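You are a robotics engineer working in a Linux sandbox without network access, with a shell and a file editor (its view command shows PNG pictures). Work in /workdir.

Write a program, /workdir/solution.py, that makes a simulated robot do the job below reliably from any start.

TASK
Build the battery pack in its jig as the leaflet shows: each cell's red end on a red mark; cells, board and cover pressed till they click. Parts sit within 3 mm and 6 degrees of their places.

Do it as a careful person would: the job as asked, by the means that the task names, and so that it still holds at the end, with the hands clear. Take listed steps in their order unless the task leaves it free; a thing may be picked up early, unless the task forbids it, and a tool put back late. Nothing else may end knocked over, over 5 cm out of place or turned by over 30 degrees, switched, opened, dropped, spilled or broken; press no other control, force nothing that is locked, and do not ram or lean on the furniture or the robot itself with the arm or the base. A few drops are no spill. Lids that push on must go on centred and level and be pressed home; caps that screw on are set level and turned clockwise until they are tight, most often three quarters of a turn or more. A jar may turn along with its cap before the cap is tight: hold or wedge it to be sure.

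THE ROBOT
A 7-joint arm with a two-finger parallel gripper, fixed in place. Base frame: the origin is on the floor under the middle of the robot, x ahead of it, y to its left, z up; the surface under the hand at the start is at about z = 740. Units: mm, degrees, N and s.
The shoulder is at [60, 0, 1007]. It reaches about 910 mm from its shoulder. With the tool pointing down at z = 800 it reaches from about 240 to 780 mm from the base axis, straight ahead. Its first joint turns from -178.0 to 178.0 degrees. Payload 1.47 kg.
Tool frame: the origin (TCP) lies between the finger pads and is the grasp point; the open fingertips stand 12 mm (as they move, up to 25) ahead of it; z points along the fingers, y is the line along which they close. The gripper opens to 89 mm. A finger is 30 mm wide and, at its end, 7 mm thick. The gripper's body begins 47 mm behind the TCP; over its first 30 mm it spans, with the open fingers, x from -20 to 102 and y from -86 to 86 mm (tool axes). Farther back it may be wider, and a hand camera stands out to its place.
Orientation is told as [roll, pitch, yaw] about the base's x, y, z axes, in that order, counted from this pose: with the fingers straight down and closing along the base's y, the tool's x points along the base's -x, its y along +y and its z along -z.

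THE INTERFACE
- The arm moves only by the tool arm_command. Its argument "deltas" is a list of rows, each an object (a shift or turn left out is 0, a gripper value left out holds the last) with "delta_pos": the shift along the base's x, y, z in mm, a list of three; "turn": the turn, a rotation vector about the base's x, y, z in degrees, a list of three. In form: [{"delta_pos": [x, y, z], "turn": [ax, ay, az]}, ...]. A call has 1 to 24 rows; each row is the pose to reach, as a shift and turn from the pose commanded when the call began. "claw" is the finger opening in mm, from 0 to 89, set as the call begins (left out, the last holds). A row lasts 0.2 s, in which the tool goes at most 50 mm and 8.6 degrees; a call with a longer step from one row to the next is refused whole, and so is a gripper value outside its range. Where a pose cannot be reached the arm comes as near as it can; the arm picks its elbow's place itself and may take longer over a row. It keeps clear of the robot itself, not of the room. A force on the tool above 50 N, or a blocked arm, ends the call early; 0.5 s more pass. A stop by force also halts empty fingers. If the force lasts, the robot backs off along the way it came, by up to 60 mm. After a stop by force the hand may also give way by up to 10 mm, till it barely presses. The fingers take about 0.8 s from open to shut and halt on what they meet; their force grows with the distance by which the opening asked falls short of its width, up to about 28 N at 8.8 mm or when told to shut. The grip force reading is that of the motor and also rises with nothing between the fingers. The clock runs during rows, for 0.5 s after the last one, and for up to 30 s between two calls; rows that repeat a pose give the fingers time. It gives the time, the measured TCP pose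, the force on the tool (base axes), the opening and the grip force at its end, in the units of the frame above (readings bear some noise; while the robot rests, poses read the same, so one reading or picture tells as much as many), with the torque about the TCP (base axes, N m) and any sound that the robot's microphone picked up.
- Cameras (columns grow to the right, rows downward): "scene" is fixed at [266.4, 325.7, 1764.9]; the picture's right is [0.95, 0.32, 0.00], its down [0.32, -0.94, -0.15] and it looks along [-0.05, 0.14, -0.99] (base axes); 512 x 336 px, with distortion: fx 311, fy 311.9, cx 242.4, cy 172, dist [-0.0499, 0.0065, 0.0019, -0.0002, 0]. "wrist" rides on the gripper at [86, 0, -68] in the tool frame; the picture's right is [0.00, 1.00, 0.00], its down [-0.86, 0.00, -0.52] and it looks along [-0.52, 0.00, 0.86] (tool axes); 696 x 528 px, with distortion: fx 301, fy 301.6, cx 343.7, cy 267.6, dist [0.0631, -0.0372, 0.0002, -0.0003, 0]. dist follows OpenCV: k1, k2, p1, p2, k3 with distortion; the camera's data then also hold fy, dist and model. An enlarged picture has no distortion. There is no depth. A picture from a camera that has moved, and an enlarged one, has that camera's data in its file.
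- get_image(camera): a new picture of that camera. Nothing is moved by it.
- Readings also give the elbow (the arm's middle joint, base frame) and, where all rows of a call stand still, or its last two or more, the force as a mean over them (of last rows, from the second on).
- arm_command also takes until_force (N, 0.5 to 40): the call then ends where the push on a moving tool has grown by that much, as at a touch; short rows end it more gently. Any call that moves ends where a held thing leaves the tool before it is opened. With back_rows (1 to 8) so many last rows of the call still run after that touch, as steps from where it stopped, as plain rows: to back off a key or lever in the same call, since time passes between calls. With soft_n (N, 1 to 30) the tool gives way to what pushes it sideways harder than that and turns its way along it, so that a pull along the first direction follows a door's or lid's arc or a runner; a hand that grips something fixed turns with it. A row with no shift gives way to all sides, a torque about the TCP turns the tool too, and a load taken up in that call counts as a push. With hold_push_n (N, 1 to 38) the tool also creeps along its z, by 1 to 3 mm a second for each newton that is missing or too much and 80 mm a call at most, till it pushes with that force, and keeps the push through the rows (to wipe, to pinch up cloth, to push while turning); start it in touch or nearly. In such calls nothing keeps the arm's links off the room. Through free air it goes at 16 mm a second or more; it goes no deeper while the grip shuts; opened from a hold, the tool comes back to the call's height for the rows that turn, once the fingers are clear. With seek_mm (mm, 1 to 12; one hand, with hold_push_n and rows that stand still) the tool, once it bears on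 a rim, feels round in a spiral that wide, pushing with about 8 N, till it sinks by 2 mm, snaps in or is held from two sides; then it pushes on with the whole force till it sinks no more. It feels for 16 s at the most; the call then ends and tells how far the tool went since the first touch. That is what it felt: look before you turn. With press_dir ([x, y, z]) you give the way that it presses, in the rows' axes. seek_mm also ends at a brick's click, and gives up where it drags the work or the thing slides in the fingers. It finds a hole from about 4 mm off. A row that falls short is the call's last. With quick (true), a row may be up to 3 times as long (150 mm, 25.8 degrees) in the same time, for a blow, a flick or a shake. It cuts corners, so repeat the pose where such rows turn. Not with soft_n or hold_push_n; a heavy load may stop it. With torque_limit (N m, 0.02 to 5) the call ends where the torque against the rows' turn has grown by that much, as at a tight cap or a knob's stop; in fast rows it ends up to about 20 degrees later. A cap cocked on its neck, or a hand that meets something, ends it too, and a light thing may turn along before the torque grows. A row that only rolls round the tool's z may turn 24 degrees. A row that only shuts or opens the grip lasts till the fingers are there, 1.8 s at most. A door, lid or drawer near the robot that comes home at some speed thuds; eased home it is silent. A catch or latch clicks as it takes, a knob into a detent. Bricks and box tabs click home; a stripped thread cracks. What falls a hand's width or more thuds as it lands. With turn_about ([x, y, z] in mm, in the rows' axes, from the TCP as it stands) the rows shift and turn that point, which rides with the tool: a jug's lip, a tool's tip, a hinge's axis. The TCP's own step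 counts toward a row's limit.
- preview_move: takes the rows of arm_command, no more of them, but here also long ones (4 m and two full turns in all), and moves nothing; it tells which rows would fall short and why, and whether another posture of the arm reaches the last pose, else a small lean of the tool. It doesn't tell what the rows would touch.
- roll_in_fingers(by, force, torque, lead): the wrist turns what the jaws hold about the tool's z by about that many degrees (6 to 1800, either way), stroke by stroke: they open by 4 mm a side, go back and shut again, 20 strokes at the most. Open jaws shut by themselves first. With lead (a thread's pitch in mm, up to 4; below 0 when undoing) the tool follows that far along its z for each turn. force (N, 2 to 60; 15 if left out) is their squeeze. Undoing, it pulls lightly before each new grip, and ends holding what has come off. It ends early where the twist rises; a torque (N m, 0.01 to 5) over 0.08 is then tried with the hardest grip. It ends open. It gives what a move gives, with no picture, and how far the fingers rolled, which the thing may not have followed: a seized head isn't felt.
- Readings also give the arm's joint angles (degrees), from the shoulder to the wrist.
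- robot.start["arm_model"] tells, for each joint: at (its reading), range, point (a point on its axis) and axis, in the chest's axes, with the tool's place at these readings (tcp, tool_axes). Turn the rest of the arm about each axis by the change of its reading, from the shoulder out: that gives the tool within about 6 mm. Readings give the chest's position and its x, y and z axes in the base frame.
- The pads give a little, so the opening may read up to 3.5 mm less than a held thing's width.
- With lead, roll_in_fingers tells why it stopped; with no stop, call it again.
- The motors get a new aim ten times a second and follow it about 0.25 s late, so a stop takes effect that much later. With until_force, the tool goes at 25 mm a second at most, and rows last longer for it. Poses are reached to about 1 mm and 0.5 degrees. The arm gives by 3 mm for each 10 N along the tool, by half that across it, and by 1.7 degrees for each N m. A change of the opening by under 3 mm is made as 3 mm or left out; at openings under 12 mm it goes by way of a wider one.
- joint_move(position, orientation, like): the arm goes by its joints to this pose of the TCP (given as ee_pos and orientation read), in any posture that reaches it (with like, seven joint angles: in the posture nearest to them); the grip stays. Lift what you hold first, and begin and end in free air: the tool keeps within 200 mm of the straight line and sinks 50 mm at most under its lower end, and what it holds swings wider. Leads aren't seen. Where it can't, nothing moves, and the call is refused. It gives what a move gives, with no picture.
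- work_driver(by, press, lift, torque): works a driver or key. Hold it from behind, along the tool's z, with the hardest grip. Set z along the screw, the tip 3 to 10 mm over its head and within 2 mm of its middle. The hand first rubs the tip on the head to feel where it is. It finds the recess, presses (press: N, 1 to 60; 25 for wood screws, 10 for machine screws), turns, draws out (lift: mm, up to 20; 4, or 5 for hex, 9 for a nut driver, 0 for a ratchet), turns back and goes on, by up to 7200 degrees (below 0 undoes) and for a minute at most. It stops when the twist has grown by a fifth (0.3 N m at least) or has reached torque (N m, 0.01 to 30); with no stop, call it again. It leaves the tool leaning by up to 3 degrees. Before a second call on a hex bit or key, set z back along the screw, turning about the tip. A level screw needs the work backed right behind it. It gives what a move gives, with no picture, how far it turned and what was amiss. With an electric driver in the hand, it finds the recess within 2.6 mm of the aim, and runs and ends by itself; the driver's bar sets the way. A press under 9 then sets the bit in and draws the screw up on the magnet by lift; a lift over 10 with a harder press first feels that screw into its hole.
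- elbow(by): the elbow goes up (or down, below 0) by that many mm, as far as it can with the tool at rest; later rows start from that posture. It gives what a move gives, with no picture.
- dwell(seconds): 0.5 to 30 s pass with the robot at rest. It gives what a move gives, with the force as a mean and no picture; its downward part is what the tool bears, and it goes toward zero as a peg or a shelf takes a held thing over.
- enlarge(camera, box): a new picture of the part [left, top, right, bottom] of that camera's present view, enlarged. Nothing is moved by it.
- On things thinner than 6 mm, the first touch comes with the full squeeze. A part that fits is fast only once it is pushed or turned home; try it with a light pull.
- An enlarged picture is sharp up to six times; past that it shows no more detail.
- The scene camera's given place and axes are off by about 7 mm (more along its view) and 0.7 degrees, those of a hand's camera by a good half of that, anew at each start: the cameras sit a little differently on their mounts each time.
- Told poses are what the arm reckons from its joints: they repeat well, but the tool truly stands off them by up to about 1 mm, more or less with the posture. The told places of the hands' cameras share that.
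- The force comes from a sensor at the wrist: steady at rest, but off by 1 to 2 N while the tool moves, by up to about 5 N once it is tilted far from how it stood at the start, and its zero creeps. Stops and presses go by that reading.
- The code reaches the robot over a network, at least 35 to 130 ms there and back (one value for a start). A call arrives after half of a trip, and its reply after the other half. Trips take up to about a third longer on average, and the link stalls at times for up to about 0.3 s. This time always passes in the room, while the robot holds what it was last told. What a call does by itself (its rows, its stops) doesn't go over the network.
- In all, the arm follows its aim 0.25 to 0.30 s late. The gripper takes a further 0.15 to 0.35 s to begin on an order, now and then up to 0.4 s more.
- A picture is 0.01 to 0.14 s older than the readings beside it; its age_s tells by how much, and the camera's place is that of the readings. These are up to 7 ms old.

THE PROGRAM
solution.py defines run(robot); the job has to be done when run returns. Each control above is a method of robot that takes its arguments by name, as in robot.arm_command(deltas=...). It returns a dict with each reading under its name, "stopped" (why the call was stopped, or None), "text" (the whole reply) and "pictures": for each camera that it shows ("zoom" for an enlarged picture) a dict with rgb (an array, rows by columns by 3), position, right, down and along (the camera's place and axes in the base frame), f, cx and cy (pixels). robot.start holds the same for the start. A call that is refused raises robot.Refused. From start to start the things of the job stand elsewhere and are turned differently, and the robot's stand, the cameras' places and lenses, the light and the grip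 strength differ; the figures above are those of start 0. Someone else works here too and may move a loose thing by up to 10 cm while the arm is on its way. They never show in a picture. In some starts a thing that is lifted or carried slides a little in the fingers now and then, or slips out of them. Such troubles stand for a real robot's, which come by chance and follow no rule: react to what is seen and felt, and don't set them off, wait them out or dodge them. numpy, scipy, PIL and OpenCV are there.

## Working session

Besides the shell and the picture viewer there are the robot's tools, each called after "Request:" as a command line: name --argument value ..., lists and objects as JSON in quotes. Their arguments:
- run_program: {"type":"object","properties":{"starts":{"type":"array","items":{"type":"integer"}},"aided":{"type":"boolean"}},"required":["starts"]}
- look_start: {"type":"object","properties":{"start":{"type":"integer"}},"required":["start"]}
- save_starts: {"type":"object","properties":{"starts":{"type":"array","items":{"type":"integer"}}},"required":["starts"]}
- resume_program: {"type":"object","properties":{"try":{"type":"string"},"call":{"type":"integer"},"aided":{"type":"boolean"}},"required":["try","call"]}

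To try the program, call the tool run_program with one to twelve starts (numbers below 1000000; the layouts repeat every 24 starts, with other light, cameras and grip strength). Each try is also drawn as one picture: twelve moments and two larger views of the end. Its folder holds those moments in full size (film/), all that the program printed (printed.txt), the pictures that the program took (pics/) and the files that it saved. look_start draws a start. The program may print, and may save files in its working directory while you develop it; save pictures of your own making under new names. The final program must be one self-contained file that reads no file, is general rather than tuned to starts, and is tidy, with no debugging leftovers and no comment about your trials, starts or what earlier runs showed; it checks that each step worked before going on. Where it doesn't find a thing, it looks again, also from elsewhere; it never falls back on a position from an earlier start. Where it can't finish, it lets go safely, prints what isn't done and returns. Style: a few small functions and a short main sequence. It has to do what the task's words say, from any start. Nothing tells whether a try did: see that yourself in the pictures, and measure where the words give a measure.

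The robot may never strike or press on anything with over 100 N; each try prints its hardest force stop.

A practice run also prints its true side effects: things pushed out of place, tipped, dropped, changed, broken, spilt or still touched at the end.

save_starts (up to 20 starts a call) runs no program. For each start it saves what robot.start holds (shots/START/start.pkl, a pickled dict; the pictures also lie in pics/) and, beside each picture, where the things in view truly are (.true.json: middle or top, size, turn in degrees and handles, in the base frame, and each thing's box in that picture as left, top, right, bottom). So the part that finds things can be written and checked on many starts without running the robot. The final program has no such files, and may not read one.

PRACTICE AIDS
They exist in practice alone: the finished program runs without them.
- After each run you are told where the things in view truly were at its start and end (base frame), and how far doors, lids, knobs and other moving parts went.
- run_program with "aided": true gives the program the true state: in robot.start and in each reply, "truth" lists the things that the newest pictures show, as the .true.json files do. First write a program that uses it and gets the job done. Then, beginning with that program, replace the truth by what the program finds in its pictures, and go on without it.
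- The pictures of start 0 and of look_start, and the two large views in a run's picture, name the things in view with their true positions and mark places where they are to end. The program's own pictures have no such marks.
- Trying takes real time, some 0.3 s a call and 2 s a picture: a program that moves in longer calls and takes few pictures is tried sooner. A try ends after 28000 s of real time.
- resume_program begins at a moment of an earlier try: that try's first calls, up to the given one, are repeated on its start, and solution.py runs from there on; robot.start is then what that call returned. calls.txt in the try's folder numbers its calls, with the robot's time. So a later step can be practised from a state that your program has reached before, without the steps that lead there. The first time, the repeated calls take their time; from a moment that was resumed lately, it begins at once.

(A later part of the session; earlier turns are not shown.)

```bash
cd /workdir && cat src/a_core.py src/b_models.py
```

```text
"""Builds the battery pack in its jig: shell, four contact plates, six cells, board, cover.

Poses are 4 x 4 matrices in the base frame; lengths are in mm and angles in degrees.
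"""
from contextlib import suppress
from dataclasses import dataclass
from itertools import product

import cv2
import numpy as np
from scipy.optimize import least_squares
from scipy.spatial import ConvexHull
from scipy.spatial.transform import Rotation

BENCH_Z = 740.0
SHOULDER = np.array([60.0, 0.0, 1007.0])
UP = np.array([0.0, 0.0, 1.0])
DOWNWARD = np.diag([-1.0, 1.0, -1.0, 1.0])


class Trouble(Exception):
    """A step did not work as it should."""


# ---------------------------------------------------------------- poses

def pose(position=(0, 0, 0), yaw=0.0, lean=(0, 0, 0)):
    """A turn about z, then a lean (rotation vector), then a shift."""
    result = np.eye(4)
    result[:3, :3] = (Rotation.from_rotvec(lean, degrees=True)
                      * Rotation.from_rotvec(UP * yaw, degrees=True)).as_matrix()
    result[:3, 3] = position
    return result


def split(matrix):
    """The position, yaw and lean that pose() would take to give this matrix."""
    axis = np.cross(UP, matrix[:3, 2])
    sine = np.linalg.norm(axis)
    lean = axis * np.degrees(np.arctan2(sine, matrix[2, 2])) / max(sine, 1e-9)
    level = pose(lean=-lean) @ matrix
    return matrix[:3, 3].copy(), np.degrees(np.arctan2(level[1, 0], level[0, 0])), lean


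def shift(x=0.0, y=0.0, z=0.0):
    return pose((x, y, z))


def inverse(matrix):
    return np.linalg.inv(matrix)


def carry(matrix, points):
    return np.asarray(points, float) @ matrix[:3, :3].T + matrix[:3, 3]


def rotation_between(start, end):
    return Rotation.from_matrix(end[:3, :3] @ start[:3, :3].T).as_rotvec(degrees=True)


def apart(one, other):
    """The distance and the angle between two poses."""
    return np.linalg.norm(one[:3, 3] - other[:3, 3]), np.linalg.norm(rotation_between(one, other))


def wrap(angle):
    return (angle + 180) % 360 - 180


def azimuth(point):
    return np.degrees(np.arctan2(point[1] - SHOULDER[1], point[0] - SHOULDER[0]))


def raised(matrix, height):
    return shift(z=height - matrix[2, 3]) @ matrix


def fingertip(opening):
    """How far the fingertips stand ahead of the TCP."""
    return np.interp(opening, [0, 6, 13, 25, 30, 40, 57, 70, 89],
                     [24.8, 25.2, 25.5, 25.5, 25.2, 24.4, 22, 19, 12.2])


# ---------------------------------------------------------------- the arm

class Arm:
    """Moves the tool to absolute poses and keeps the latest readings."""

    def __init__(self, robot):
        self.robot, self.reading, self.snaps = robot, robot.start, 0
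        self.aim = self.tool

    @property
    def tool(self):
        result = shift(*self.reading["ee_pos"])
        result[:3, :3] = Rotation.from_euler("xyz", self.reading["orientation"], degrees=True).as_matrix()
        return result @ DOWNWARD

    @property
    def opening(self):
        return self.reading["gripper_width"]

    def command(self, rows, **options):
        self.reading = self.robot.arm_command(deltas=rows, **options)
        self.snaps += any(word in str(self.reading.get("heard")) for word in ("snap", "click"))
        return self.reading["stopped"]

    def twist_to(self, goal):
        """The turn about the vertical that leaves the last joint nearest its middle, and that joint's angle."""
        here = self.reading["joint angles"][6] + wrap(azimuth(goal[:3, 3]) - azimuth(self.aim[:3, 3]))
        joint = wrap(here - split(goal @ DOWNWARD)[1] + split(self.aim @ DOWNWARD)[1])
        return here - joint, joint

    def path(self, goal, step):
        (start, yaw, lean), (end, _, end_lean) = split(self.aim @ DOWNWARD), split(goal @ DOWNWARD)
        twist = self.twist_to(goal)[0]
        if abs(wrap(twist)) < 20:
            twist = wrap(twist)
        count = max(np.linalg.norm(end - start) / step, np.hypot(twist, np.linalg.norm(end_lean - lean)) / 7.5, 1)
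        return [pose(start + t * (end - start), yaw + t * twist, lean + t * (end_lean - lean)) @ DOWNWARD
                for t in np.linspace(0, 1, int(np.ceil(count)) + 1)[1:]]

    def rows(self, poses):
        return [{"delta_pos": (p[:3, 3] - self.aim[:3, 3]).tolist(), "turn": rotation_between(self.aim, p).tolist()}
                for p in poses]

    def follow(self, poses, **options):
        """Runs through the poses; tells why it was stopped, if it was."""
        for first in range(0, len(poses), 22):
            part = poses[first:first + 22]
            stopped = self.command(self.rows(part), **options)
            if stopped:
                line = part[-1][:3, 3] - self.aim[:3, 3]
                gone = (self.tool[:3, 3] - self.aim[:3, 3]) @ line / max(line @ line, 1e-6)
                on_line = shift(*(gone * line)) @ self.aim
                self.aim = on_line if max(apart(on_line, self.tool)) < 2.5 else self.tool
                return stopped
            self.aim = part[-1]
        return None

    def move(self, goal, step=40, settle=0, **options):
        """A move through free air."""
        for _ in range(3):
            stopped = self.follow(self.path(goal, step) + [goal] * settle, **options)
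            if stopped:
                raise Trouble("a move was stopped: " + stopped)
            if max(apart(self.tool, goal)) < 2:
                drift = 0.3 * (self.tool[:3, 3] - goal[:3, 3])
                self.aim = shift(*drift) @ goal @ pose(lean=0.3 * goal[:3, :3].T @ rotation_between(goal, self.tool))
                return
            self.aim = self.tool
        raise Trouble("a pose is out of reach")

    def touch(self, goal, force=4, step=3):
        """Goes toward the goal till something resists; tells whether something did."""
        return bool(self.follow(self.path(goal, step), until_force=force))

    def grip(self, opening):
        self.command([{"delta_pos": [0, 0, 0]}], claw=float(opening))

    def is_twisted(self):
        """Whether the elbow has wandered far aside or the wrist has flipped."""
        joints = self.reading["joint angles"]
        return abs(joints[2]) > 55 or abs(joints[4]) > 100

    def reaches(self, goal):
        poses = self.path(goal, 40)[1::2] + [goal]
        return "would fall short" not in self.robot.preview_move(deltas=self.rows(poses[-24:]))

    def unwind(self, goal):
        """Goes to the goal by the joints, ending with the elbow straight above the arm."""
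        heading = azimuth(goal[:3, 3])
        like = [heading, 0, 0, 110, 0, 75, wrap(heading - split(goal @ DOWNWARD)[1] - 180)]
        angles = Rotation.from_matrix((goal @ DOWNWARD)[:3, :3]).as_euler("xyz", degrees=True)
        self.reading = self.robot.joint_move(position=goal[:3, 3].tolist(), orientation=angles.tolist(),
                                             like=[float(angle) for angle in like])
        self.aim = self.tool


# ---------------------------------------------------------------- what things look like

# Ranges of log(red / green), log(blue / green), log brightness (once the mat reads MAT) and local contrast.
MAT = np.log([76.0, 100.0, 86.0])
COLOURS = {
    "red": ((0.35, 9), (-0.6, 9), (-9, 9)),
    "teal": ((-9, -0.48), (-0.3, 9), (-9, 9)),
    "green": ((-9, -0.45), (-9, -0.3), (-9, 9)),
    "gold": ((-0.12, 0.6), (-9, -0.38), (-9, 9)),
    "brass": ((-0.12, 9), (-9, -0.45)),
    "grey": ((-0.13, 0.3), (-0.3, 0.3), (-0.4, 9)),
    "white": ((-0.13, 0.3), (-0.3, 0.3), (0.05, 9)),
    "dark": ((-0.2, 0.4), (-0.3, 0.4), (-9, -0.1)),
    "shiny": ((-0.2, 0.35), (-0.5, 0.3), (-0.6, 9), (0.03, 9)),
    "any": ((-9, 9),),
}


def box(colour, x, y, z):
    """A convex body is a colour (None if it only stands in the way) and its corners."""
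    return colour, np.array(list(product(x, y, z)), float)


def rod(colour, x, radius, y=0.0, z=0.0):
    angles = np.radians(np.arange(5, 360, 10))
    return colour, np.array([(end, y + radius * np.cos(a), z + radius * np.sin(a)) for end in x for a in angles])


def span(middle, half):
    return middle - half, middle + half


def basin(x, y, floor, rim, height):
    """A floor with a rim of that width and height round it; x and y are half its length and width."""
    return ([box(None, (-x, x), (-y, y), (0, floor))]
            + [box(None, (-x, x), (side * y, side * (y - rim)), (0, height)) for side in SIDES]
            + [box(None, (side * x, side * (x - rim)), (-y, y), (0, height)) for side in SIDES])


def tray(x, y, fittings=()):
    return [box("grey", (-x, x), (-y, y), (0, 7))], basin(x, y, 4, 3.5, 7) + list(fittings)


def top_points(corners):
    """Points on the top of a box."""
    low, high = corners.min(axis=0), corners.max(axis=0)
    x, y = (np.linspace(low[k], high[k], int((high[k] - low[k]) / 2.5) + 2) for k in (0, 1))
    return np.array(list(product(x, y, high[2:])))


class Model:
    """The bodies that a thing is seen by and those that the hand has to avoid.

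    height is that of its origin over the bench; freedom tells how far it may lie from a first estimate.
    """

    def __init__(self, name, look, bulk=(), height=0, cues=None, freedom=(3, 3, 0.3, 0.1, 0.1, 2)):
        self.name, self.look, self.bulk, self.height, self.freedom = name, look, bulk, height, freedom
        self.cues = cues or {colour for colour, _ in look if colour}
        self.faces = [ConvexHull(corners).equations if np.linalg.matrix_rank(corners - corners[0], 0.01) == 3
                      else None for _, corners in look]
        self.corners = np.vstack([corners for _, corners in look])
        self.size = np.abs(self.corners).max(axis=0)
        self.tops = np.vstack([np.zeros((0, 3))] + [top_points(corners) for _, corners in bulk])

    def among(self, others):
        """This model, partly hidden by other models at the given poses in its frame."""
        screens = [(None, carry(where, corners)) for model, where in others for _, corners in model.bulk]
        return Model(self.name, self.look + screens, (), self.height, self.cues, self.freedom)


SIDES = (-1, 1)
SLOTS = (-103.5, -34.5, 34.5, 103.5)
BAYS = [(x, y) for y in (16.5, -16.5) for x in (-69, 0, 69)]
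SOCKETS = [(x, 32.5) for x in (-63, -21, 21, 63)]

BRACKETS = [box("gold", (i * x, i * 120.2), (j * y, j * 36.2), (0, 7))
            for i in SIDES for j in SIDES for x, y in ((113.2, 13), (97, 29.2))]
JIG = Model("jig", BRACKETS, BRACKETS + [box(None, (-132, 132), (-46, 46), (-12, 0))], 12)

MARKS = [box("red", span(x + 20.85, 7.2), span(y, 6.25), (2.6,)) for x, y in BAYS]
PLUSES = [box("white", span(x + 20.85, i), span(y, j), (2.6,)) for x, y in BAYS for i, j in ((4, 1.1), (1.1, 4))]
WALLS = box("dark", (-112.5, 112.5), (-28.5, 28.5), (0, 11))
PINS = [box(None, span(side * 42, 2.5), (-2.5, 2.5), (0, 24)) for side in SIDES]
MINUSES = [box("white", span(x - 20.15, 4), span(y, 1.1), (2.6,)) for x, y in BAYS]
CLIPS = [box(None, span(x, 16.5), (-6.5, 6.5), (0, 11)) for x in SLOTS]
SHELL = Model("shell", MARKS + PLUSES + MINUSES + [WALLS], basin(112.5, 28.5, 2.5, 2, 11) + CLIPS + PINS, 4,
              ["red", "dark"], (3, 3, 2, 0.3, 0.3, 2))
PRINT = Model("marks", MARKS + PLUSES, cues=["red"], freedom=(5, 5, 5, 1, 1, 2))

DISCS = [rod("brass", (i * 1.2,), 4.5, j * 16.5, 8.8) for i in SIDES for j in SIDES]
SHEET = box(None, (-1, 1), (-25.7, 25.7), (0, 17))
PLATE = Model("contact plate", DISCS + [SHEET], [SHEET], 4, freedom=(3, 3, 0.5, 0.3, 3, 2))
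TOPPLED = pose((-8.5, 0, 1.2), lean=(0, 90, 0))
FALLEN = Model("fallen plate", [(colour or "any", carry(TOPPLED, corners)) for colour, corners in PLATE.look],
               cues=["brass"], freedom=(4, 4, 6, 15, 15, 5))
RIDGE = Model("top of a plate", [box("shiny", (-1, 1), (-25.7, 25.7), (17,))])

CAN = [rod("teal", (-32.1, 21.9), 9.1), rod("red", (21.9, 31.9), 9.1)]
CELL = Model("cell", CAN, [box(None, span(0, 32.5), span(0, 9), span(0, 9))], 11, freedom=(3, 3, 4, 0.01, 6, 3))

STRIPS = [box("green", x, (-6.5, 6.5), (0, 1.6)) for x in ((-65, -1), (29, 65))]
CONNECTOR = box("grey", (-1, 29), (-6.3, 6.3), (1.6, 13))
CHIPS = [box("dark", span(x, 3.5), (-3, 3), (1.6, 2.6)) for x in (-56.2, -28.2, -16.2, 55)]
CONTACTS = [box("dark", span(14 + 3.5 * k, 0.5), (-4, 4), (13,)) for k in range(-3, 4)]
BOARD = Model("board", STRIPS + [CONNECTOR] + CHIPS + CONTACTS, STRIPS + [CONNECTOR], 2, ["green"],
              (4, 4, 6, 8, 8, 3))

LID = box("dark", (-112.5, 112.5), (-28.5, 28.5), (0, 15))
COVER = Model("cover", [LID, box("white", (-100.5, -16), (-20, 20), (15,))], [LID], 4, freedom=(3, 3, 2, 0.3, 0.3, 2))

SHELL_TRAY = Model("shell tray", *tray(125, 88))
PEGS = [box(None, span(x + i * 24, 2), span(y + j * 11, 1.5), (0, 14))
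        for x in (-50, 50) for y in (-52, 0, 52) for i in SIDES for j in SIDES]
CELL_TRAY = Model("cell tray", *tray(108, 88, PEGS))
HOLDERS = ([box(None, span(x, 4), span(y, 29), (0, 10)) for x, y in SOCKETS]
           + [box(None, span(side * 22, 6), span(-41, 6), (0, 12)) for side in SIDES])
PLATE_TRAY = Model("plate tray", *tray(85, 73, HOLDERS))
LEAFLET = Model("leaflet", [box("grey", (-210, 210), (0, 40), (0,))])
PAGE = Model("page", [("grey", np.array([(x, z / 2, z) for x in (-210, 210) for z in (0, 120)], float))],
             freedom=(40, 5, 0.1, 0.5, 0.1, 3))


def fingers(opening, margin=0.8):
    """The fingers in the tool's frame, as boxes."""
    inner, tip = opening / 2 - margin, fingertip(opening) + margin
    pieces = ((15, 7, 0, 12), (15, 10, 12, 22), (16, 22, 22, 45), (18, 42, 45, 75))
    return [box(None, span(0, x + margin), (side * inner, side * (inner + thick + 2 * margin)), (tip - far, tip - near))
            for side in SIDES for x, thick, near, far in pieces]
```

```bash
cd /workdir && cat src/c_view.py src/d_grasps.py
```

```text
# ---------------------------------------------------------------- seeing

class View:
    """A picture with its camera; mount is the correction to the camera's told pose."""

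    def __init__(self, picture, mount=np.eye(4), mat=MAT, cover=()):
        self.rgb = cv2.GaussianBlur(np.float32(picture["rgb"]), (0, 0), 0.9)
        self.focal, self.centre = picture["f"], np.array([picture["cx"], picture["cy"]])
        self.distortion = picture.get("dist", [0, 0])[:2]
        self.told = shift(*picture["position"])
        self.told[:3, :3] = np.transpose([picture["right"], picture["down"], picture["along"]])
        self.camera, self.mat, self.maps = self.told @ mount, mat, {}
        self.hidden = np.zeros(self.rgb.shape[:2], np.uint8)
        for corners in cover:
            cv2.fillConvexPoly(self.hidden, cv2.convexHull(np.int32(self.project(corners))), 1)

    def project(self, points):
        local = (np.asarray(points, float) - self.camera[:3, 3]) @ self.camera[:3, :3]
        flat = local[..., :2] / np.maximum(local[..., 2:], 1)
        radius = np.minimum((flat ** 2).sum(-1, keepdims=True), 2)
        return flat * (1 + self.distortion[0] * radius + self.distortion[1] * radius ** 2) * self.focal + self.centre

    def colour(self, name):
        """How well each pixel has this colour, from 0 to 1; NaN where the hand is in the way."""
        if name not in self.maps:
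            red, green, blue = np.moveaxis(np.log(self.rgb + 4) - self.mat + MAT, -1, 0)
            light = (red + green + blue) / 3 - MAT.mean()
            values = red - green, blue - green, light, light - cv2.blur(light, (31, 31))
            inside = np.min([np.minimum(v - low, high - v) for v, (low, high) in zip(values, COLOURS[name])], axis=0)
            self.maps[name] = np.float32(np.where(self.hidden, np.nan, np.clip(inside / 0.12 + 0.5, 0, 1)))
        return self.maps[name]

    def mat_pixels(self):
        red, green, blue = np.moveaxis(np.log(cv2.blur(self.rgb, (3, 3)) + 8), -1, 0)
        greenness = green - (red + blue) / 2
        return (greenness > np.percentile(greenness, 25) + 0.11) & (green - red > 0.03) & (green > 3.6)


def sample(image, pixels):
    """The image's values at these pixels; NaN outside it."""
    pixels = np.float32(np.clip(pixels, -9, 9999))
    return cv2.remap(np.float32(image), pixels[..., 0], pixels[..., 1], cv2.INTER_LINEAR, borderValue=(np.nan,) * 3)


def ground(frame, size, step, height=0.0):
    """A grid of points round the frame's origin."""
    x, y = np.meshgrid(*(np.arange(-(half // step), half // step + 1) * step for half in size))
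    return carry(frame, np.dstack([x, y, np.full(x.shape, float(height))]))


def find_mat(view):
    """The bench's frame (origin at the mat's front right corner, y to the back) and the mat's width."""
    points = ground(shift(z=BENCH_Z), (1000, 1000), 3)
    mask = cv2.morphologyEx(np.uint8(sample(view.mat_pixels(), view.project(points)) > 0.5), cv2.MORPH_OPEN,
                            np.ones((3, 3)))
    count, labels, stats, _ = cv2.connectedComponentsWithStats(cv2.dilate(mask, np.ones((19, 19))))
    if count < 2 or stats[1:, 4].max() < 5000:
        raise Trouble("the mat is not in sight")
    mat = points[(labels == 1 + stats[1:, 4].argmax()) & (mask > 0)]
    middle, _, angle = cv2.minAreaRect(np.float32(mat[:, :2]))
    outward = np.degrees(np.arctan2(middle[1], middle[0]))
    yaw = min(angle + 90 * np.arange(4), key=lambda a: abs(wrap(a + 80 - outward)))
    (left, front), (right, _) = np.percentile(carry(pose(yaw=-yaw), mat)[:, :2], [0.3, 99.7], axis=0)
    return pose(yaw=yaw) @ shift(right, front, BENCH_Z), right - left


def stencil(bodies, yaw, step, radius):
    """Weights that add up what lies in the bodies' footprints and take off what lies just around them."""
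    inside = np.zeros((2 * radius + 1,) * 2, np.uint8)
    for corners in bodies:
        outline = cv2.convexHull(np.int32((carry(pose(yaw=yaw), corners)[:, :2] / step + radius) * 16))
        cv2.fillConvexPoly(inside, outline, 1, shift=4)
    ring = cv2.dilate(inside, np.ones((5, 5))) - inside
    inside -= cv2.erode(inside, np.ones((9, 9)), borderValue=0)
    return np.float32(inside / inside.sum() - ring / ring.sum())


def search(views, model, frame, size, yaws=None, step=2.0):
    """Level poses of the model within size of the frame's origin with their scores (up to 1), best first."""
    radius = int(np.linalg.norm(model.corners[:, :2], axis=1).max() / step) + 4
    padded = [half + radius * step for half in size]
    layers = []
    for colour in model.cues:
        bodies = [corners for name, corners in model.look if name == colour and np.ptp(corners, axis=0).max() > 8.5]
        points = ground(frame, padded, step, (bodies[0][:, 2].mean() + bodies[0][:, 2].max()) / 2)
        seen = np.ma.masked_invalid([sample(view.colour(colour), view.project(points)) for view in views])
        layers.append((bodies, np.float32(seen.mean(axis=0).filled(0.4))))
    low, high = yaws or (-180, 180)
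    angles = np.linspace(low, high, int((high - low) * radius / 100) + 2)
    best = best_yaw = -9
    for yaw in angles:
        score = np.prod([cv2.matchTemplate(image, stencil(bodies, yaw, step, radius), cv2.TM_CCORR).clip(0)
                         for bodies, image in layers], axis=0) ** (1 / len(layers))
        best, best_yaw = np.maximum(best, score), np.where(score > best, yaw, best_yaw)
    rows, columns = np.nonzero((best == cv2.dilate(np.float32(best), np.ones((9, 9)))) & (best > 0.15))
    centre = (np.array(best.shape) - 1) / 2
    found = [(best[i, j], frame @ pose(((j - centre[1]) * step, (i - centre[0]) * step, 0), best_yaw[i, j]))
             for i, j in zip(rows, columns)]
    return sorted(found, key=lambda item: -item[0])[:30]


def blocked(points, eye, faces):
    """Which points the convex body with these faces hides from the eye."""
    gap, rate = points @ faces[:, :3].T + faces[:, 3] + 0.05, (eye - points) @ faces[:, :3].T
    with np.errstate(divide="ignore", invalid="ignore"):
        at = -gap / rate
    return np.where(rate < 0, at, 0).max(axis=1).clip(0) < np.where(rate >= 0, at, 1).min(axis=1)


def outline(view, model, where):
    """Points of the model on the outlines of its bodies, their outward normals in the picture, and their colours."""
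    points, normals, colours = [], [], []
    for colour, corners in model.look:
        if colour:
            pixels = view.project(carry(where, corners))
            order = cv2.convexHull(np.float32(pixels), returnPoints=False)[:, 0]
            for i, j in zip(order, np.roll(order, -1)):
                length = np.linalg.norm(corners[j] - corners[i])
                count = int(np.clip(length / 1.5, 1, 20 + length / 8))
                along = pixels[j] - pixels[i]
                points += [corners[i] + (corners[j] - corners[i]) * (k + 0.5) / count for k in range(count)]
                normals += [np.array([along[1], -along[0]]) / max(np.linalg.norm(along), 1e-9)] * count
                colours += [colour] * count
    points, eye = np.array(points), carry(inverse(where), view.camera[:3, 3])
    seen = np.ones(len(points), bool)
    for (_, corners), faces in zip(model.look, model.faces):
        if faces is not None and corners is not WALLS[1]:
            seen &= ~blocked(points, eye, faces)
    return points[seen], np.array(normals)[seen], np.array(colours)[seen]


def edges(view, model, where, reach):
    """For each outline point in sight: the point, its normal, the edge found within reach (NaN if none), mm a pixel."""
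    points, normals, colours = outline(view, model, where)
    if not len(points):
        return points, normals, normals, np.zeros(0)
    placed = carry(where, points)
    scale = (placed - view.camera[:3, 3]) @ view.camera[:3, 2] / view.focal
    pixels, half = view.project(placed), int(max(reach / np.median(np.abs(scale)), 2)) + 3
    track = pixels[:, None] + np.arange(-half, half + 1)[:, None] * normals[:, None]
    own = np.zeros(track.shape[:2])
    for colour in set(colours):
        own[colours == colour] = sample(view.colour(colour), track[colours == colour])
    rgb = sample(view.rgb, track)
    slope = np.nan_to_num(np.linalg.norm(rgb[:, 2:] - rgb[:, :-2], axis=2))
    change = np.nan_to_num(np.maximum(own[:, :-6], own[:, 1:-5]) - np.minimum(own[:, 6:], own[:, 5:-1]))
    change[colours == "any"] = 0.31
    peak = (slope[:, 2:-2] >= slope[:, 1:-3]) & (slope[:, 2:-2] >= slope[:, 3:-1])
    score = slope[:, 2:-2] * change * (change > 0.3) * peak * (1 - 0.5 * np.linspace(-1, 1, change.shape[1]) ** 2)
    best, each = score.argmax(axis=1), np.arange(len(points))
    before, at, after = (slope[each, best + k] for k in (1, 2, 3))
    offset = best + 3 - half + 0.5 * (after - before) / np.maximum(2 * at - before - after, 1e-6)
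    found = np.where(score[each, best, None] > 2, pixels + offset[:, None] * normals, np.nan)
    seen = ~np.isnan(own[:, half - 3] + own[:, half + 3])
    return points[seen], normals[seen], found[seen], scale[seen]


def nudge(values):
    """A small change of pose: a shift and a rotation vector."""
    return pose(values[:3], lean=values[3:6])


def fit(views, model, guess, freedom, reaches=(4, 2, 1, 0.7)):
    """The pose that lays the model's outlines on the edges seen, and the share of its outlines that were found.

    freedom tells how far the thing may be from the guess along and about its own axes.
    """
    values, freedom, misses = np.zeros(6), np.array(freedom, float), np.zeros(0)
    for reach in reaches:
        matches = [(view, *edges(view, model, guess @ nudge(values), reach)) for view in views]

        def offsets(trial):
            where = guess @ nudge(trial)
            return np.concatenate([((view.project(carry(where, points)) - found) * normals).sum(1)
                                   / np.maximum(1, 0.2 / scale) for view, points, normals, found, scale in matches])

        if np.isfinite(offsets(values)).sum() < 12:
            return guess, 0.0
        for _ in range(6):
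            misses = offsets(values)
            good = np.isfinite(misses)
            slopes = np.transpose([(offsets(values + 0.01 * unit) - misses)[good] / 0.01 for unit in np.eye(6)])
            weights = 0.15 / (1 + (misses[good] / (1.2 * reach)) ** 2) ** 2
            values = values - np.linalg.solve(slopes.T * weights @ slopes + np.diag(freedom ** -2),
                                              slopes.T * weights @ misses[good] + values / freedom ** 2)
    return guess @ nudge(values), np.sum(np.abs(misses) < 2) / max(len(misses), 40)


def calibrate(sightings, guess):
    """The correction to the camera's mount that makes the views agree on the shell, its pose, and the misfit."""
    spots = np.array([corners.mean(axis=0) for _, corners in MARKS])
    in_camera = [carry(inverse(view.camera) @ where, spots) for view, where in sightings]

    def misses(values):
        placed = carry(guess @ pose(values[6:9], values[9]), spots)
        errors = []
        for (view, _), seen in zip(sightings, in_camera):
            local = carry(inverse(view.told @ nudge(values)), placed)
            errors.append((local[:, :2] / local[:, 2:] * seen[:, 2:] - seen[:, :2]).ravel())
        return np.concatenate(errors + [values[:6] * [0.03, 0.03, 0.03, 0.2, 0.2, 0.2], [values[8] * 0.5]])

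    result = least_squares(misses, np.zeros(10), loss="soft_l1", f_scale=0.3)
    return nudge(result.x), guess @ pose(result.x[6:9], result.x[9]), np.sqrt(np.mean(result.fun[:-7] ** 2))




# ---------------------------------------------------------------- ways to grip

class Grasp:
    """The tool's pose in a thing's frame, and the thing's pose in the shut hand.

    low is the height of the fingertips' lowest edge in the thing's frame. A grasp that is not direct
    only serves to move the thing to where a better one can be had.
    """

    def __init__(self, spot, width, opening, yaw, low, offset, pitch, roll, cost, direct):
        level = shift(spot) @ pose(yaw=yaw)
        tips = shift(offset - pitch / 4, 0, low + 15 * abs(np.sin(np.radians(pitch))))
        tool = tips @ pose(lean=(0, pitch, 0)) @ shift(z=fingertip(width)) @ DOWNWARD
        self.tool, self.hold = level @ pose(lean=(roll, 0, 0)) @ tool, inverse(level @ tool)
        self.width, self.opening, self.low, self.direct = width, opening, low, direct
        self.cost = cost + 0.15 * (abs(offset) + abs(pitch) + abs(roll)) + 6 * (not direct)

    def clearance(self, points):
        """How near the fingers come to these points of the tool's frame as they go in and shut."""
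        x, y, behind = np.abs(points[:, 0]), np.abs(points[:, 1]), fingertip(self.width) - points[:, 2]
        outside = self.opening / 2 + np.interp(behind, [0, 12, 22, 45, 75], [7, 7.5, 10, 22, 42])
        return np.max([x - 15, y - outside, self.width / 2 - y, -1.5 * behind], axis=0).min(initial=99)


def grasps(spot, width, openings, yaws, lows, offsets=(0,), pitches=(0,), rolls=(0,), direct=True, extra=0):
    """All combinations; the first opening and the first height cost least."""
    return [Grasp(spot, width, opening, yaw, low, offset, pitch, roll,
                  extra + 1.5 * (opening != openings[0]) + 0.5 * abs(low - lows[0]), direct)
            for opening, yaw, low, offset, pitch, roll in product(openings, yaws, lows, offsets, pitches, rolls)]


ACROSS, LENGTHWISE = (0, 180), (90, -90)
PITCHES = (0, 8, -8, 16, -16, 23, -23, 30, -30)
GRASPS = {
    SHELL: grasps(0, 57, (72, 65), ACROSS, (3.5,), (0, 20, -20)),
    PLATE: grasps(0, 51, (62,), ACROSS, (7.5, 6), pitches=(0, -8, 8, -16, -21, -26)),
    CELL: (grasps(0, 18, (28, 23.5), ACROSS, (-4, -6), range(-8, 9, 4), PITCHES, (0, 9, -9))
           + grasps(0, 18, (28, 23.5), ACROSS, (-4, -6), (-20, -16, -12, 12, 16, 20), PITCHES, (0, 9, -9), direct=False)
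           + grasps(0, 65, (78, 72), LENGTHWISE, (-4, -6, -1), (0, 6, -6), PITCHES, direct=False)),
    BOARD: (grasps(14, 12.5, (28, 20), ACROSS, (3, 5.5), (0, 6, -6), PITCHES)
            + grasps(14, 30, (42, 37), LENGTHWISE, (4, 6.5), (0, 5, -5), PITCHES, (0, 8, -8), direct=False)),
    COVER: grasps(0, 57, (72, 65), ACROSS, (4,), (0, 20, -20)),
    FALLEN: (grasps(0, 17, (27, 23), LENGTHWISE, (-1.5,), range(-20, 21, 5), (0, 20, 45), direct=False)
             + grasps(0, 51, (62, 57), ACROSS, (-1.5,), (0, 3, -3, 6, -6), (0, 20, 45), direct=False, extra=4)),
}
LAID_LOW = grasps(0, 51, (62,), (0,), (-8.8,), (18,), (66,))[0]


def hull(opening):
    """Points on the outside of the gripper's body, its camera and the wrist, in the tool's frame."""
    angles = np.radians(np.arange(0, 360, 30))
    return np.vstack([box(None, (-20, 20), span(0, opening / 2 + 42), (-47, -100))[1],
                      box(None, (102,), span(0, 48), (-47, -100))[1],
                      box(None, (-38, 38), span(0, 55), (-85, -150))[1],
                      [(48 * np.cos(a), 48 * np.sin(a), z) for a in angles for z in (-150, -290)]])


def stretch(tool):
    """How far from the shoulder the wrist has to be."""
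    elbow_side = carry(tool, (0, 0, -247)) - SHOULDER
    along = elbow_side @ tool[:3, 2]
    return np.hypot(np.sqrt(elbow_side @ elbow_side - along ** 2) - 76, along)


def backed(tool, distance):
    return tool @ shift(z=-distance)
```

```bash
cd /workdir && cat src/e_bench.py
```

```text
# ---------------------------------------------------------------- the bench

CARRY_Z = 835.0
BARRED = 1000.0
CAMERA = shift(86.5, 0, -68) @ pose(yaw=90, lean=(0, -31, 0))
COUNTS = {JIG: 1, SHELL_TRAY: 1, CELL_TRAY: 1, PLATE_TRAY: 1, SHELL: 1, CELL: 6, BOARD: 1, COVER: 1}
TRAYS = (SHELL_TRAY, CELL_TRAY, PLATE_TRAY)


def level(where, height):
    return pose((where[0, 3], where[1, 3], height), split(where)[1])


def covers(model, where, other, margin=(0, 0)):
    """Whether the other pose's origin lies within the thing's footprint."""
    return np.all(np.abs((inverse(where) @ other)[:2, 3]) < model.size[:2] + margin)


class Bench:
    """The arm at its bench, and what it knows of the things there."""

    def __init__(self, arm):
        self.arm, self.mount, self.mat = arm, np.eye(4), MAT
        self.frame = self.width = self.page = None
        self.things = []        # (model, pose) of all that is not in the jig
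        self.built = []         # (model, pose in the shell's frame) of what is
        self.play = np.eye(4)   # the shell's pose in the jig
        self.mistaken = []      # (model, pose) that a closer look did not bear out
        self.load = None        # what is in the hand
        self.lost_at = None     # where the hand was when it last lost its load
        self.offsets = []       # of the camera's told place from where the tool's told pose puts it
        self.surveys = 0

    def poses(self, model):
        return [where for kind, where in self.things if kind is model]

    def forget(self, model, where):
        self.things = [(kind, at) for kind, at in self.things if kind is not model or at is not where]

    def update(self, model, old, new):
        self.forget(model, old)
        self.things.append((model, new))
        return new

    @property
    def jig(self):
        if not self.poses(JIG):
            raise Trouble("the jig is not in sight")
        return self.poses(JIG)[0]

    @property
    def pack(self):
        return self.jig @ self.play

    def is_built(self, model, where):
        """Whether both ends of a thing seen there belong to parts that are already in the pack."""
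        ends = [where @ shift(0.6 * side * model.size[0]) for side in SIDES]
        return all(any(kind is model and covers(model, self.pack @ seat, end, (5, 0)) for kind, seat in self.built)
                   for end in ends)

    def settled(self, model, where):
        """The pose of a thing if it lies flat on the mat or on a tray's floor."""
        on_tray = any(kind in TRAYS and covers(kind, at, where) for kind, at in self.things)
        return level(where, BENCH_Z + 4 * on_tray - model.corners[:, 2].min())

    def doubts(self, model, where):
        return sum(kind is model and apart(at, where)[0] < 12 for kind, at in self.mistaken)

    def obstacles(self, target, radius=80):
        """Points on the tops of all but the target, near it."""
        others = [(kind, where) for kind, where in self.things if where is not target]
        others += [(kind, self.pack @ seat) for kind, seat in self.built]
        points = np.vstack([carry(where, kind.tops) for kind, where in others]
                           + [ground(level(target, BENCH_Z), (70, 70), 3).reshape(-1, 3)])
        return points[np.linalg.norm(points[:, :2] - target[:2, 3], axis=1) < radius]

    def room(self, tool, opening):
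        """How far the hand's body is from the wall, the leaflet, and what stands left of the mat."""
        points = carry(tool, hull(opening))
        x, _, z = carry(inverse(self.frame), points).T
        gaps = [-x, z - 15, np.maximum(x + self.width + 15, z - 125)]
        if self.page is not None:
            x, y, z = carry(inverse(self.page), points).T
            gaps.append(np.max([0.89 * (z / 2 - y), np.abs(x) - 230, z - 290], axis=0))
        return np.min(gaps)

    def strain(self, tool, opening):
        """0 for a pose that is easy to take, growing as it gets tight; over BARRED where it cannot be taken."""
        room, reach, last_joint = self.room(tool, opening), stretch(tool), abs(self.arm.twist_to(tool)[1])
        return (max(22 - room, 0) ** 2 / 25 + max(reach - 615, 0) ** 2 / 40 + max(last_joint - 160, 0) / 4
                + BARRED * (room < 3 or reach > 645))

    def easiest(self, tools, opening):
        """The tool's poses in the order of their strain, or else of how far the hand has to turn."""
        return sorted(tools, key=lambda tool: self.strain(tool, opening) + apart(tool, self.arm.aim)[1] / 180)

    def rise(self):
        if self.arm.aim[2, 3] < CARRY_Z - 5:
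            self.arm.move(raised(self.arm.aim, CARRY_Z), 15)

    def straighten(self):
        """Takes the empty hand high over the mat's middle and brings the arm back into its plain posture."""
        arm, high = self.arm, self.frame @ pose((-self.width / 2, 170, 340), -90) @ DOWNWARD
        self.rise()
        with suppress(Trouble):
            arm.move(shift(*(high - arm.aim)[:3, 3]) @ arm.aim)
        arm.unwind(high)

    def travel(self, goal, **options):
        """Rises, then goes to the goal; by way of the mat's middle if the straight way is too tight."""
        arm = self.arm
        self.rise()
        if not self.load and (arm.is_twisted() or not arm.reaches(goal)):
            self.straighten()
        opening = max(arm.opening, options.get("claw", 0))
        way = [self.room(tool, opening) for tool in [arm.aim] + arm.path(goal, 20)]
        if min(way) < min(20, way[0] - 1, way[-1] - 1) or not arm.reaches(goal):
            for via in (arm.aim.copy(), goal.copy()):
                via[:3, 3] = carry(self.frame, (-self.width / 2, 190, max(via[2, 3], CARRY_Z) - BENCH_Z))
                arm.move(via)
        elif options.get("claw", 0) > arm.opening and self.room(arm.aim, opening) < 20:
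            arm.move(goal)
        arm.move(goal, settle=2, **options)

    def view(self, points):
        """A picture from the hand's camera, enlarged to hold these points."""
        camera = self.arm.tool @ CAMERA
        local = carry(inverse(camera), points)
        pixels, size = local[:, :2] / np.maximum(local[:, 2:], 1) * 301, np.array([348, 264])
        half = np.clip((np.ptp(pixels, axis=0) / 2 / size).max(), 1 / 6, 1) * size
        middle = np.clip((pixels.max(axis=0) + pixels.min(axis=0)) / 2 + size, half, 2 * size - half)
        reply = self.arm.robot.enlarge(camera="wrist", box=[int(edge) for edge in np.r_[middle - half, middle + half]])
        picture = dict(reply["pictures"]["zoom"])
        self.offsets.append(picture["position"] - camera[:3, 3])
        picture["position"] = picture["position"] - np.mean(self.offsets, axis=0)
        cover = [carry(self.arm.tool, corners) for _, corners in fingers(self.arm.opening)]
        return View(picture, self.mount, self.mat, cover)

    def view_of(self, model, where, margin):
        low, high = model.corners.min(axis=0), model.corners.max(axis=0)
        return self.view(carry(where, box(None, *zip(low - [margin, margin, 0], high + [margin, margin, 0]))[1]))

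    def take_bearings(self):
        """Finds the mat from the fixed camera, then more exactly from the hand's."""
        arm = self.arm
        self.frame, self.width = find_mat(View(arm.robot.get_image(camera="scene")["pictures"]["scene"]))
        self.straighten()
        arm.move(self.frame @ pose((-self.width / 2, 200, 380), -90, (10, 0, 0)) @ DOWNWARD, settle=2, claw=89)
        self.frame, self.width = find_mat(View(arm.robot.get_image(camera="wrist")["pictures"]["wrist"]))

    def overviews(self):
        """Two pictures that cover the mat, from another place each time."""
        middle, views = self.frame @ shift(-self.width / 2), []
        side = (0, -70, 70)[self.surveys % 3]
        for y, z, lean, centre in ((200, 380, 10, 200), (300, 350, 22, 370)):
            self.travel(middle @ pose((side, y, z), -90, (lean, 0, 0)) @ DOWNWARD, claw=89)
            views.append(self.view(carry(middle, box(None, span(0, 365), span(centre, 230), (0,))[1])))
        if not self.surveys:
            self.mat = np.median(np.log(views[0].rgb + 4)[views[0].mat_pixels()], axis=0)
        for view in views:
            view.mat = self.mat
        self.surveys += 1
        return views

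    def survey(self):
        """Finds all that is not yet in the jig, the jig itself, the trays and the leaflet."""
        views, half = self.overviews(), self.width / 2
        for _, where in search(views, LEAFLET, self.frame @ shift(-half, 480), (half, 150), (-30, 30), 4)[:1]:
            self.page = fit(views, PAGE, where, PAGE.freedom, (50, 25, 8, 4))[0]
        self.things = []
        for model, count in COUNTS.items():
            count -= sum(kind is model for kind, _ in self.built)
            if count:
                self.things += [(model, where) for where in self.pick_out(views, model, count)]

    def expect_plates(self):
        """Takes the plates that are not yet in the pack to stand in their sockets; they are used in turn."""
        sockets = SOCKETS[sum(kind is PLATE for kind, _ in self.built):]
        self.things = [(kind, where) for kind, where in self.things if kind is not PLATE]
        self.things += [(PLATE, where @ shift(x, y, 4)) for where in self.poses(PLATE_TRAY) for x, y in sockets]

    def pick_out(self, views, model, count):
        """The likeliest poses of so many things of one kind."""
        frame, found = self.frame @ shift(-self.width / 2, 250, model.height), []
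        yaws, step = ((-90, 90), 3) if model in (JIG, *TRAYS) else (None, 2)
        for score, where in search(views, model, frame, (self.width / 2 + 20, 280), yaws, step):
            if len(found) < count + 3 and not self.is_built(model, where):
                where, share = fit(views, model, where, model.freedom, (5, 3, 2))
                found.append((score + share - 0.4 * self.doubts(model, where), where))
        chosen = []
        for _, where in sorted(found, key=lambda item: -item[0]):
            if all(apart(where, other)[0] > 14 for other in chosen):
                chosen.append(where)
        return chosen[:count]

    def fit_plate(self, views, guesses):
        """The best fit of a plate that lies, leans or stands near one of the guesses and is not yet accounted for."""
        known = self.poses(PLATE)[1:] + [self.pack @ seat for kind, seat in self.built if kind is PLATE]
        fits = [fit(views, FALLEN, guess @ pose(lean=(0, lean, 0)), FALLEN.freedom, (5, 3, 2, 1))
                for guess, lean in product(guesses, (0, 45, -45, 85, -85))]
        fits = [(where, share - 0.1 * self.doubts(FALLEN, where)) for where, share in fits
                if not any(covers(PLATE, at, where, (4, -18)) for at in known)]
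        return max(fits, key=lambda item: item[1], default=(None, 0))

    def look_down(self, spot, half):
        """A picture of the bench round a spot, in a list that is empty if the hand cannot go over it."""
        look = level(spot, BENCH_Z + 140) @ DOWNWARD
        if self.strain(look, 89) > 20 or stretch(look) < 230:
            return []
        self.travel(look, claw=89)
        return [self.view(carry(spot, box(None, span(0, half), span(0, half), (0,))[1]))]

    def find_plate(self):
        """Looks over the mat piece by piece, from where the plate was lost outward, and confirms it from both sides."""
        lost_at = self.jig if self.lost_at is None else self.lost_at
        stagger = self.surveys % 3 * 20
        tiles = [(self.frame @ pose((x - stagger, y - stagger, 10), yaw), yaw)
                 for x in np.arange(-70, -self.width, -130) for y in (80, 210, 340, 450) for yaw in ACROSS]
        for tile, _ in sorted(tiles, key=lambda item: apart(item[0], lost_at)[0] + item[1] / 2):
            views = self.look_down(tile, 90)
            guesses = search(views, FALLEN, tile, (72, 72), (-90, 90), 1.5)[:5] if views else []
            where, share = self.fit_plate(views, [guess for _, guess in guesses])
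            if share > 0.6:
                spot = shift(*where[:3, 3]) @ pose(yaw=np.degrees(np.arctan2(-where[0, 1], where[1, 1])))
                views += [view for yaw in ACROSS for view in self.look_down(spot @ pose(yaw=yaw), 45)]
                where, share = self.fit_plate(views, [spot @ shift(z=lift) for lift in (0, -6, 6)])
                if share > 0.6:
                    return where
        return None

    def locate(self, views, model, guess, lifts=(0,)):
        """The exact pose of a thing near the guess, and the share of its outlines that were found."""
        starts = [start for lift in lifts for _, start in
                  search(views, model, level(guess, BENCH_Z + model.height + lift), (22, 22), (-15, 15), 1.5)[:1]]
        fits = [fit(views, model, start, model.freedom, (5, 3, 2, 1, 0.7)) for start in [guess] + starts]
        where, share = max(fits, key=lambda item: item[1] * (not self.is_built(model, item[0])))
        flat = self.settled(model, where)
        distance, angle = apart(flat, where)
        if model is not PLATE and distance < 2.6 and angle < (10 if model is FALLEN else 3.5):
            where = fit(views, model, flat, (3, 3, 0.1, 0.01, 0.1, 3), (2, 1, 0.7))[0]
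        return where, share

    def calibrate(self):
        """Finds how the hand's camera sits on its mount, from four views of the shell's marks."""
        if not self.poses(SHELL):
            raise Trouble("the shell is not in sight")
        shell, sightings = level(self.poses(SHELL)[0], BENCH_Z + SHELL.height), []
        for yaw, height, lean in ((-90, 930, 15), (180, 850, 0), (-90, 840, 0), (0, 850, 0)):
            self.travel(level(shell, height) @ pose((21, 0, 0), yaw, (lean, 0, 0)) @ DOWNWARD)
            view = self.view_of(PRINT, shell, 14)
            for _, guess in search([view], PRINT, shell, (16, 16), (-3, 3), 1)[:1]:
                where, share = fit([view], PRINT, guess, PRINT.freedom)
                sightings += [(view, where)] * bool(share > 0.6)
        mount, _, misfit = calibrate(sightings, shell) if len(sightings) == 4 else (None, None, np.inf)
        if misfit > 0.4:
            self.mistaken.append((SHELL, self.poses(SHELL)[0]))
            raise Trouble("the views of the shell do not agree")
        self.mount = mount

    def inspect(self):
        """Measures the jig and the shell in it anew."""
        old = self.jig
        self.travel(level(old, 865) @ pose(yaw=-90) @ DOWNWARD, claw=89)
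        view = self.view_of(JIG, old, 16)
        jig, share = self.locate([view], JIG.among(self.built), old)
        if share < 0.5:
            raise Trouble("the jig is not where it was")
        self.update(JIG, old, jig)
        if self.built:
            pack, share = fit([view], PRINT.among(self.built[1:]), self.pack, (1, 1, 0.05, 0.02, 0.02, 0.2), (1.5, 1, 0.7))
            if share > 0.4:
                self.play = inverse(jig) @ pack
```

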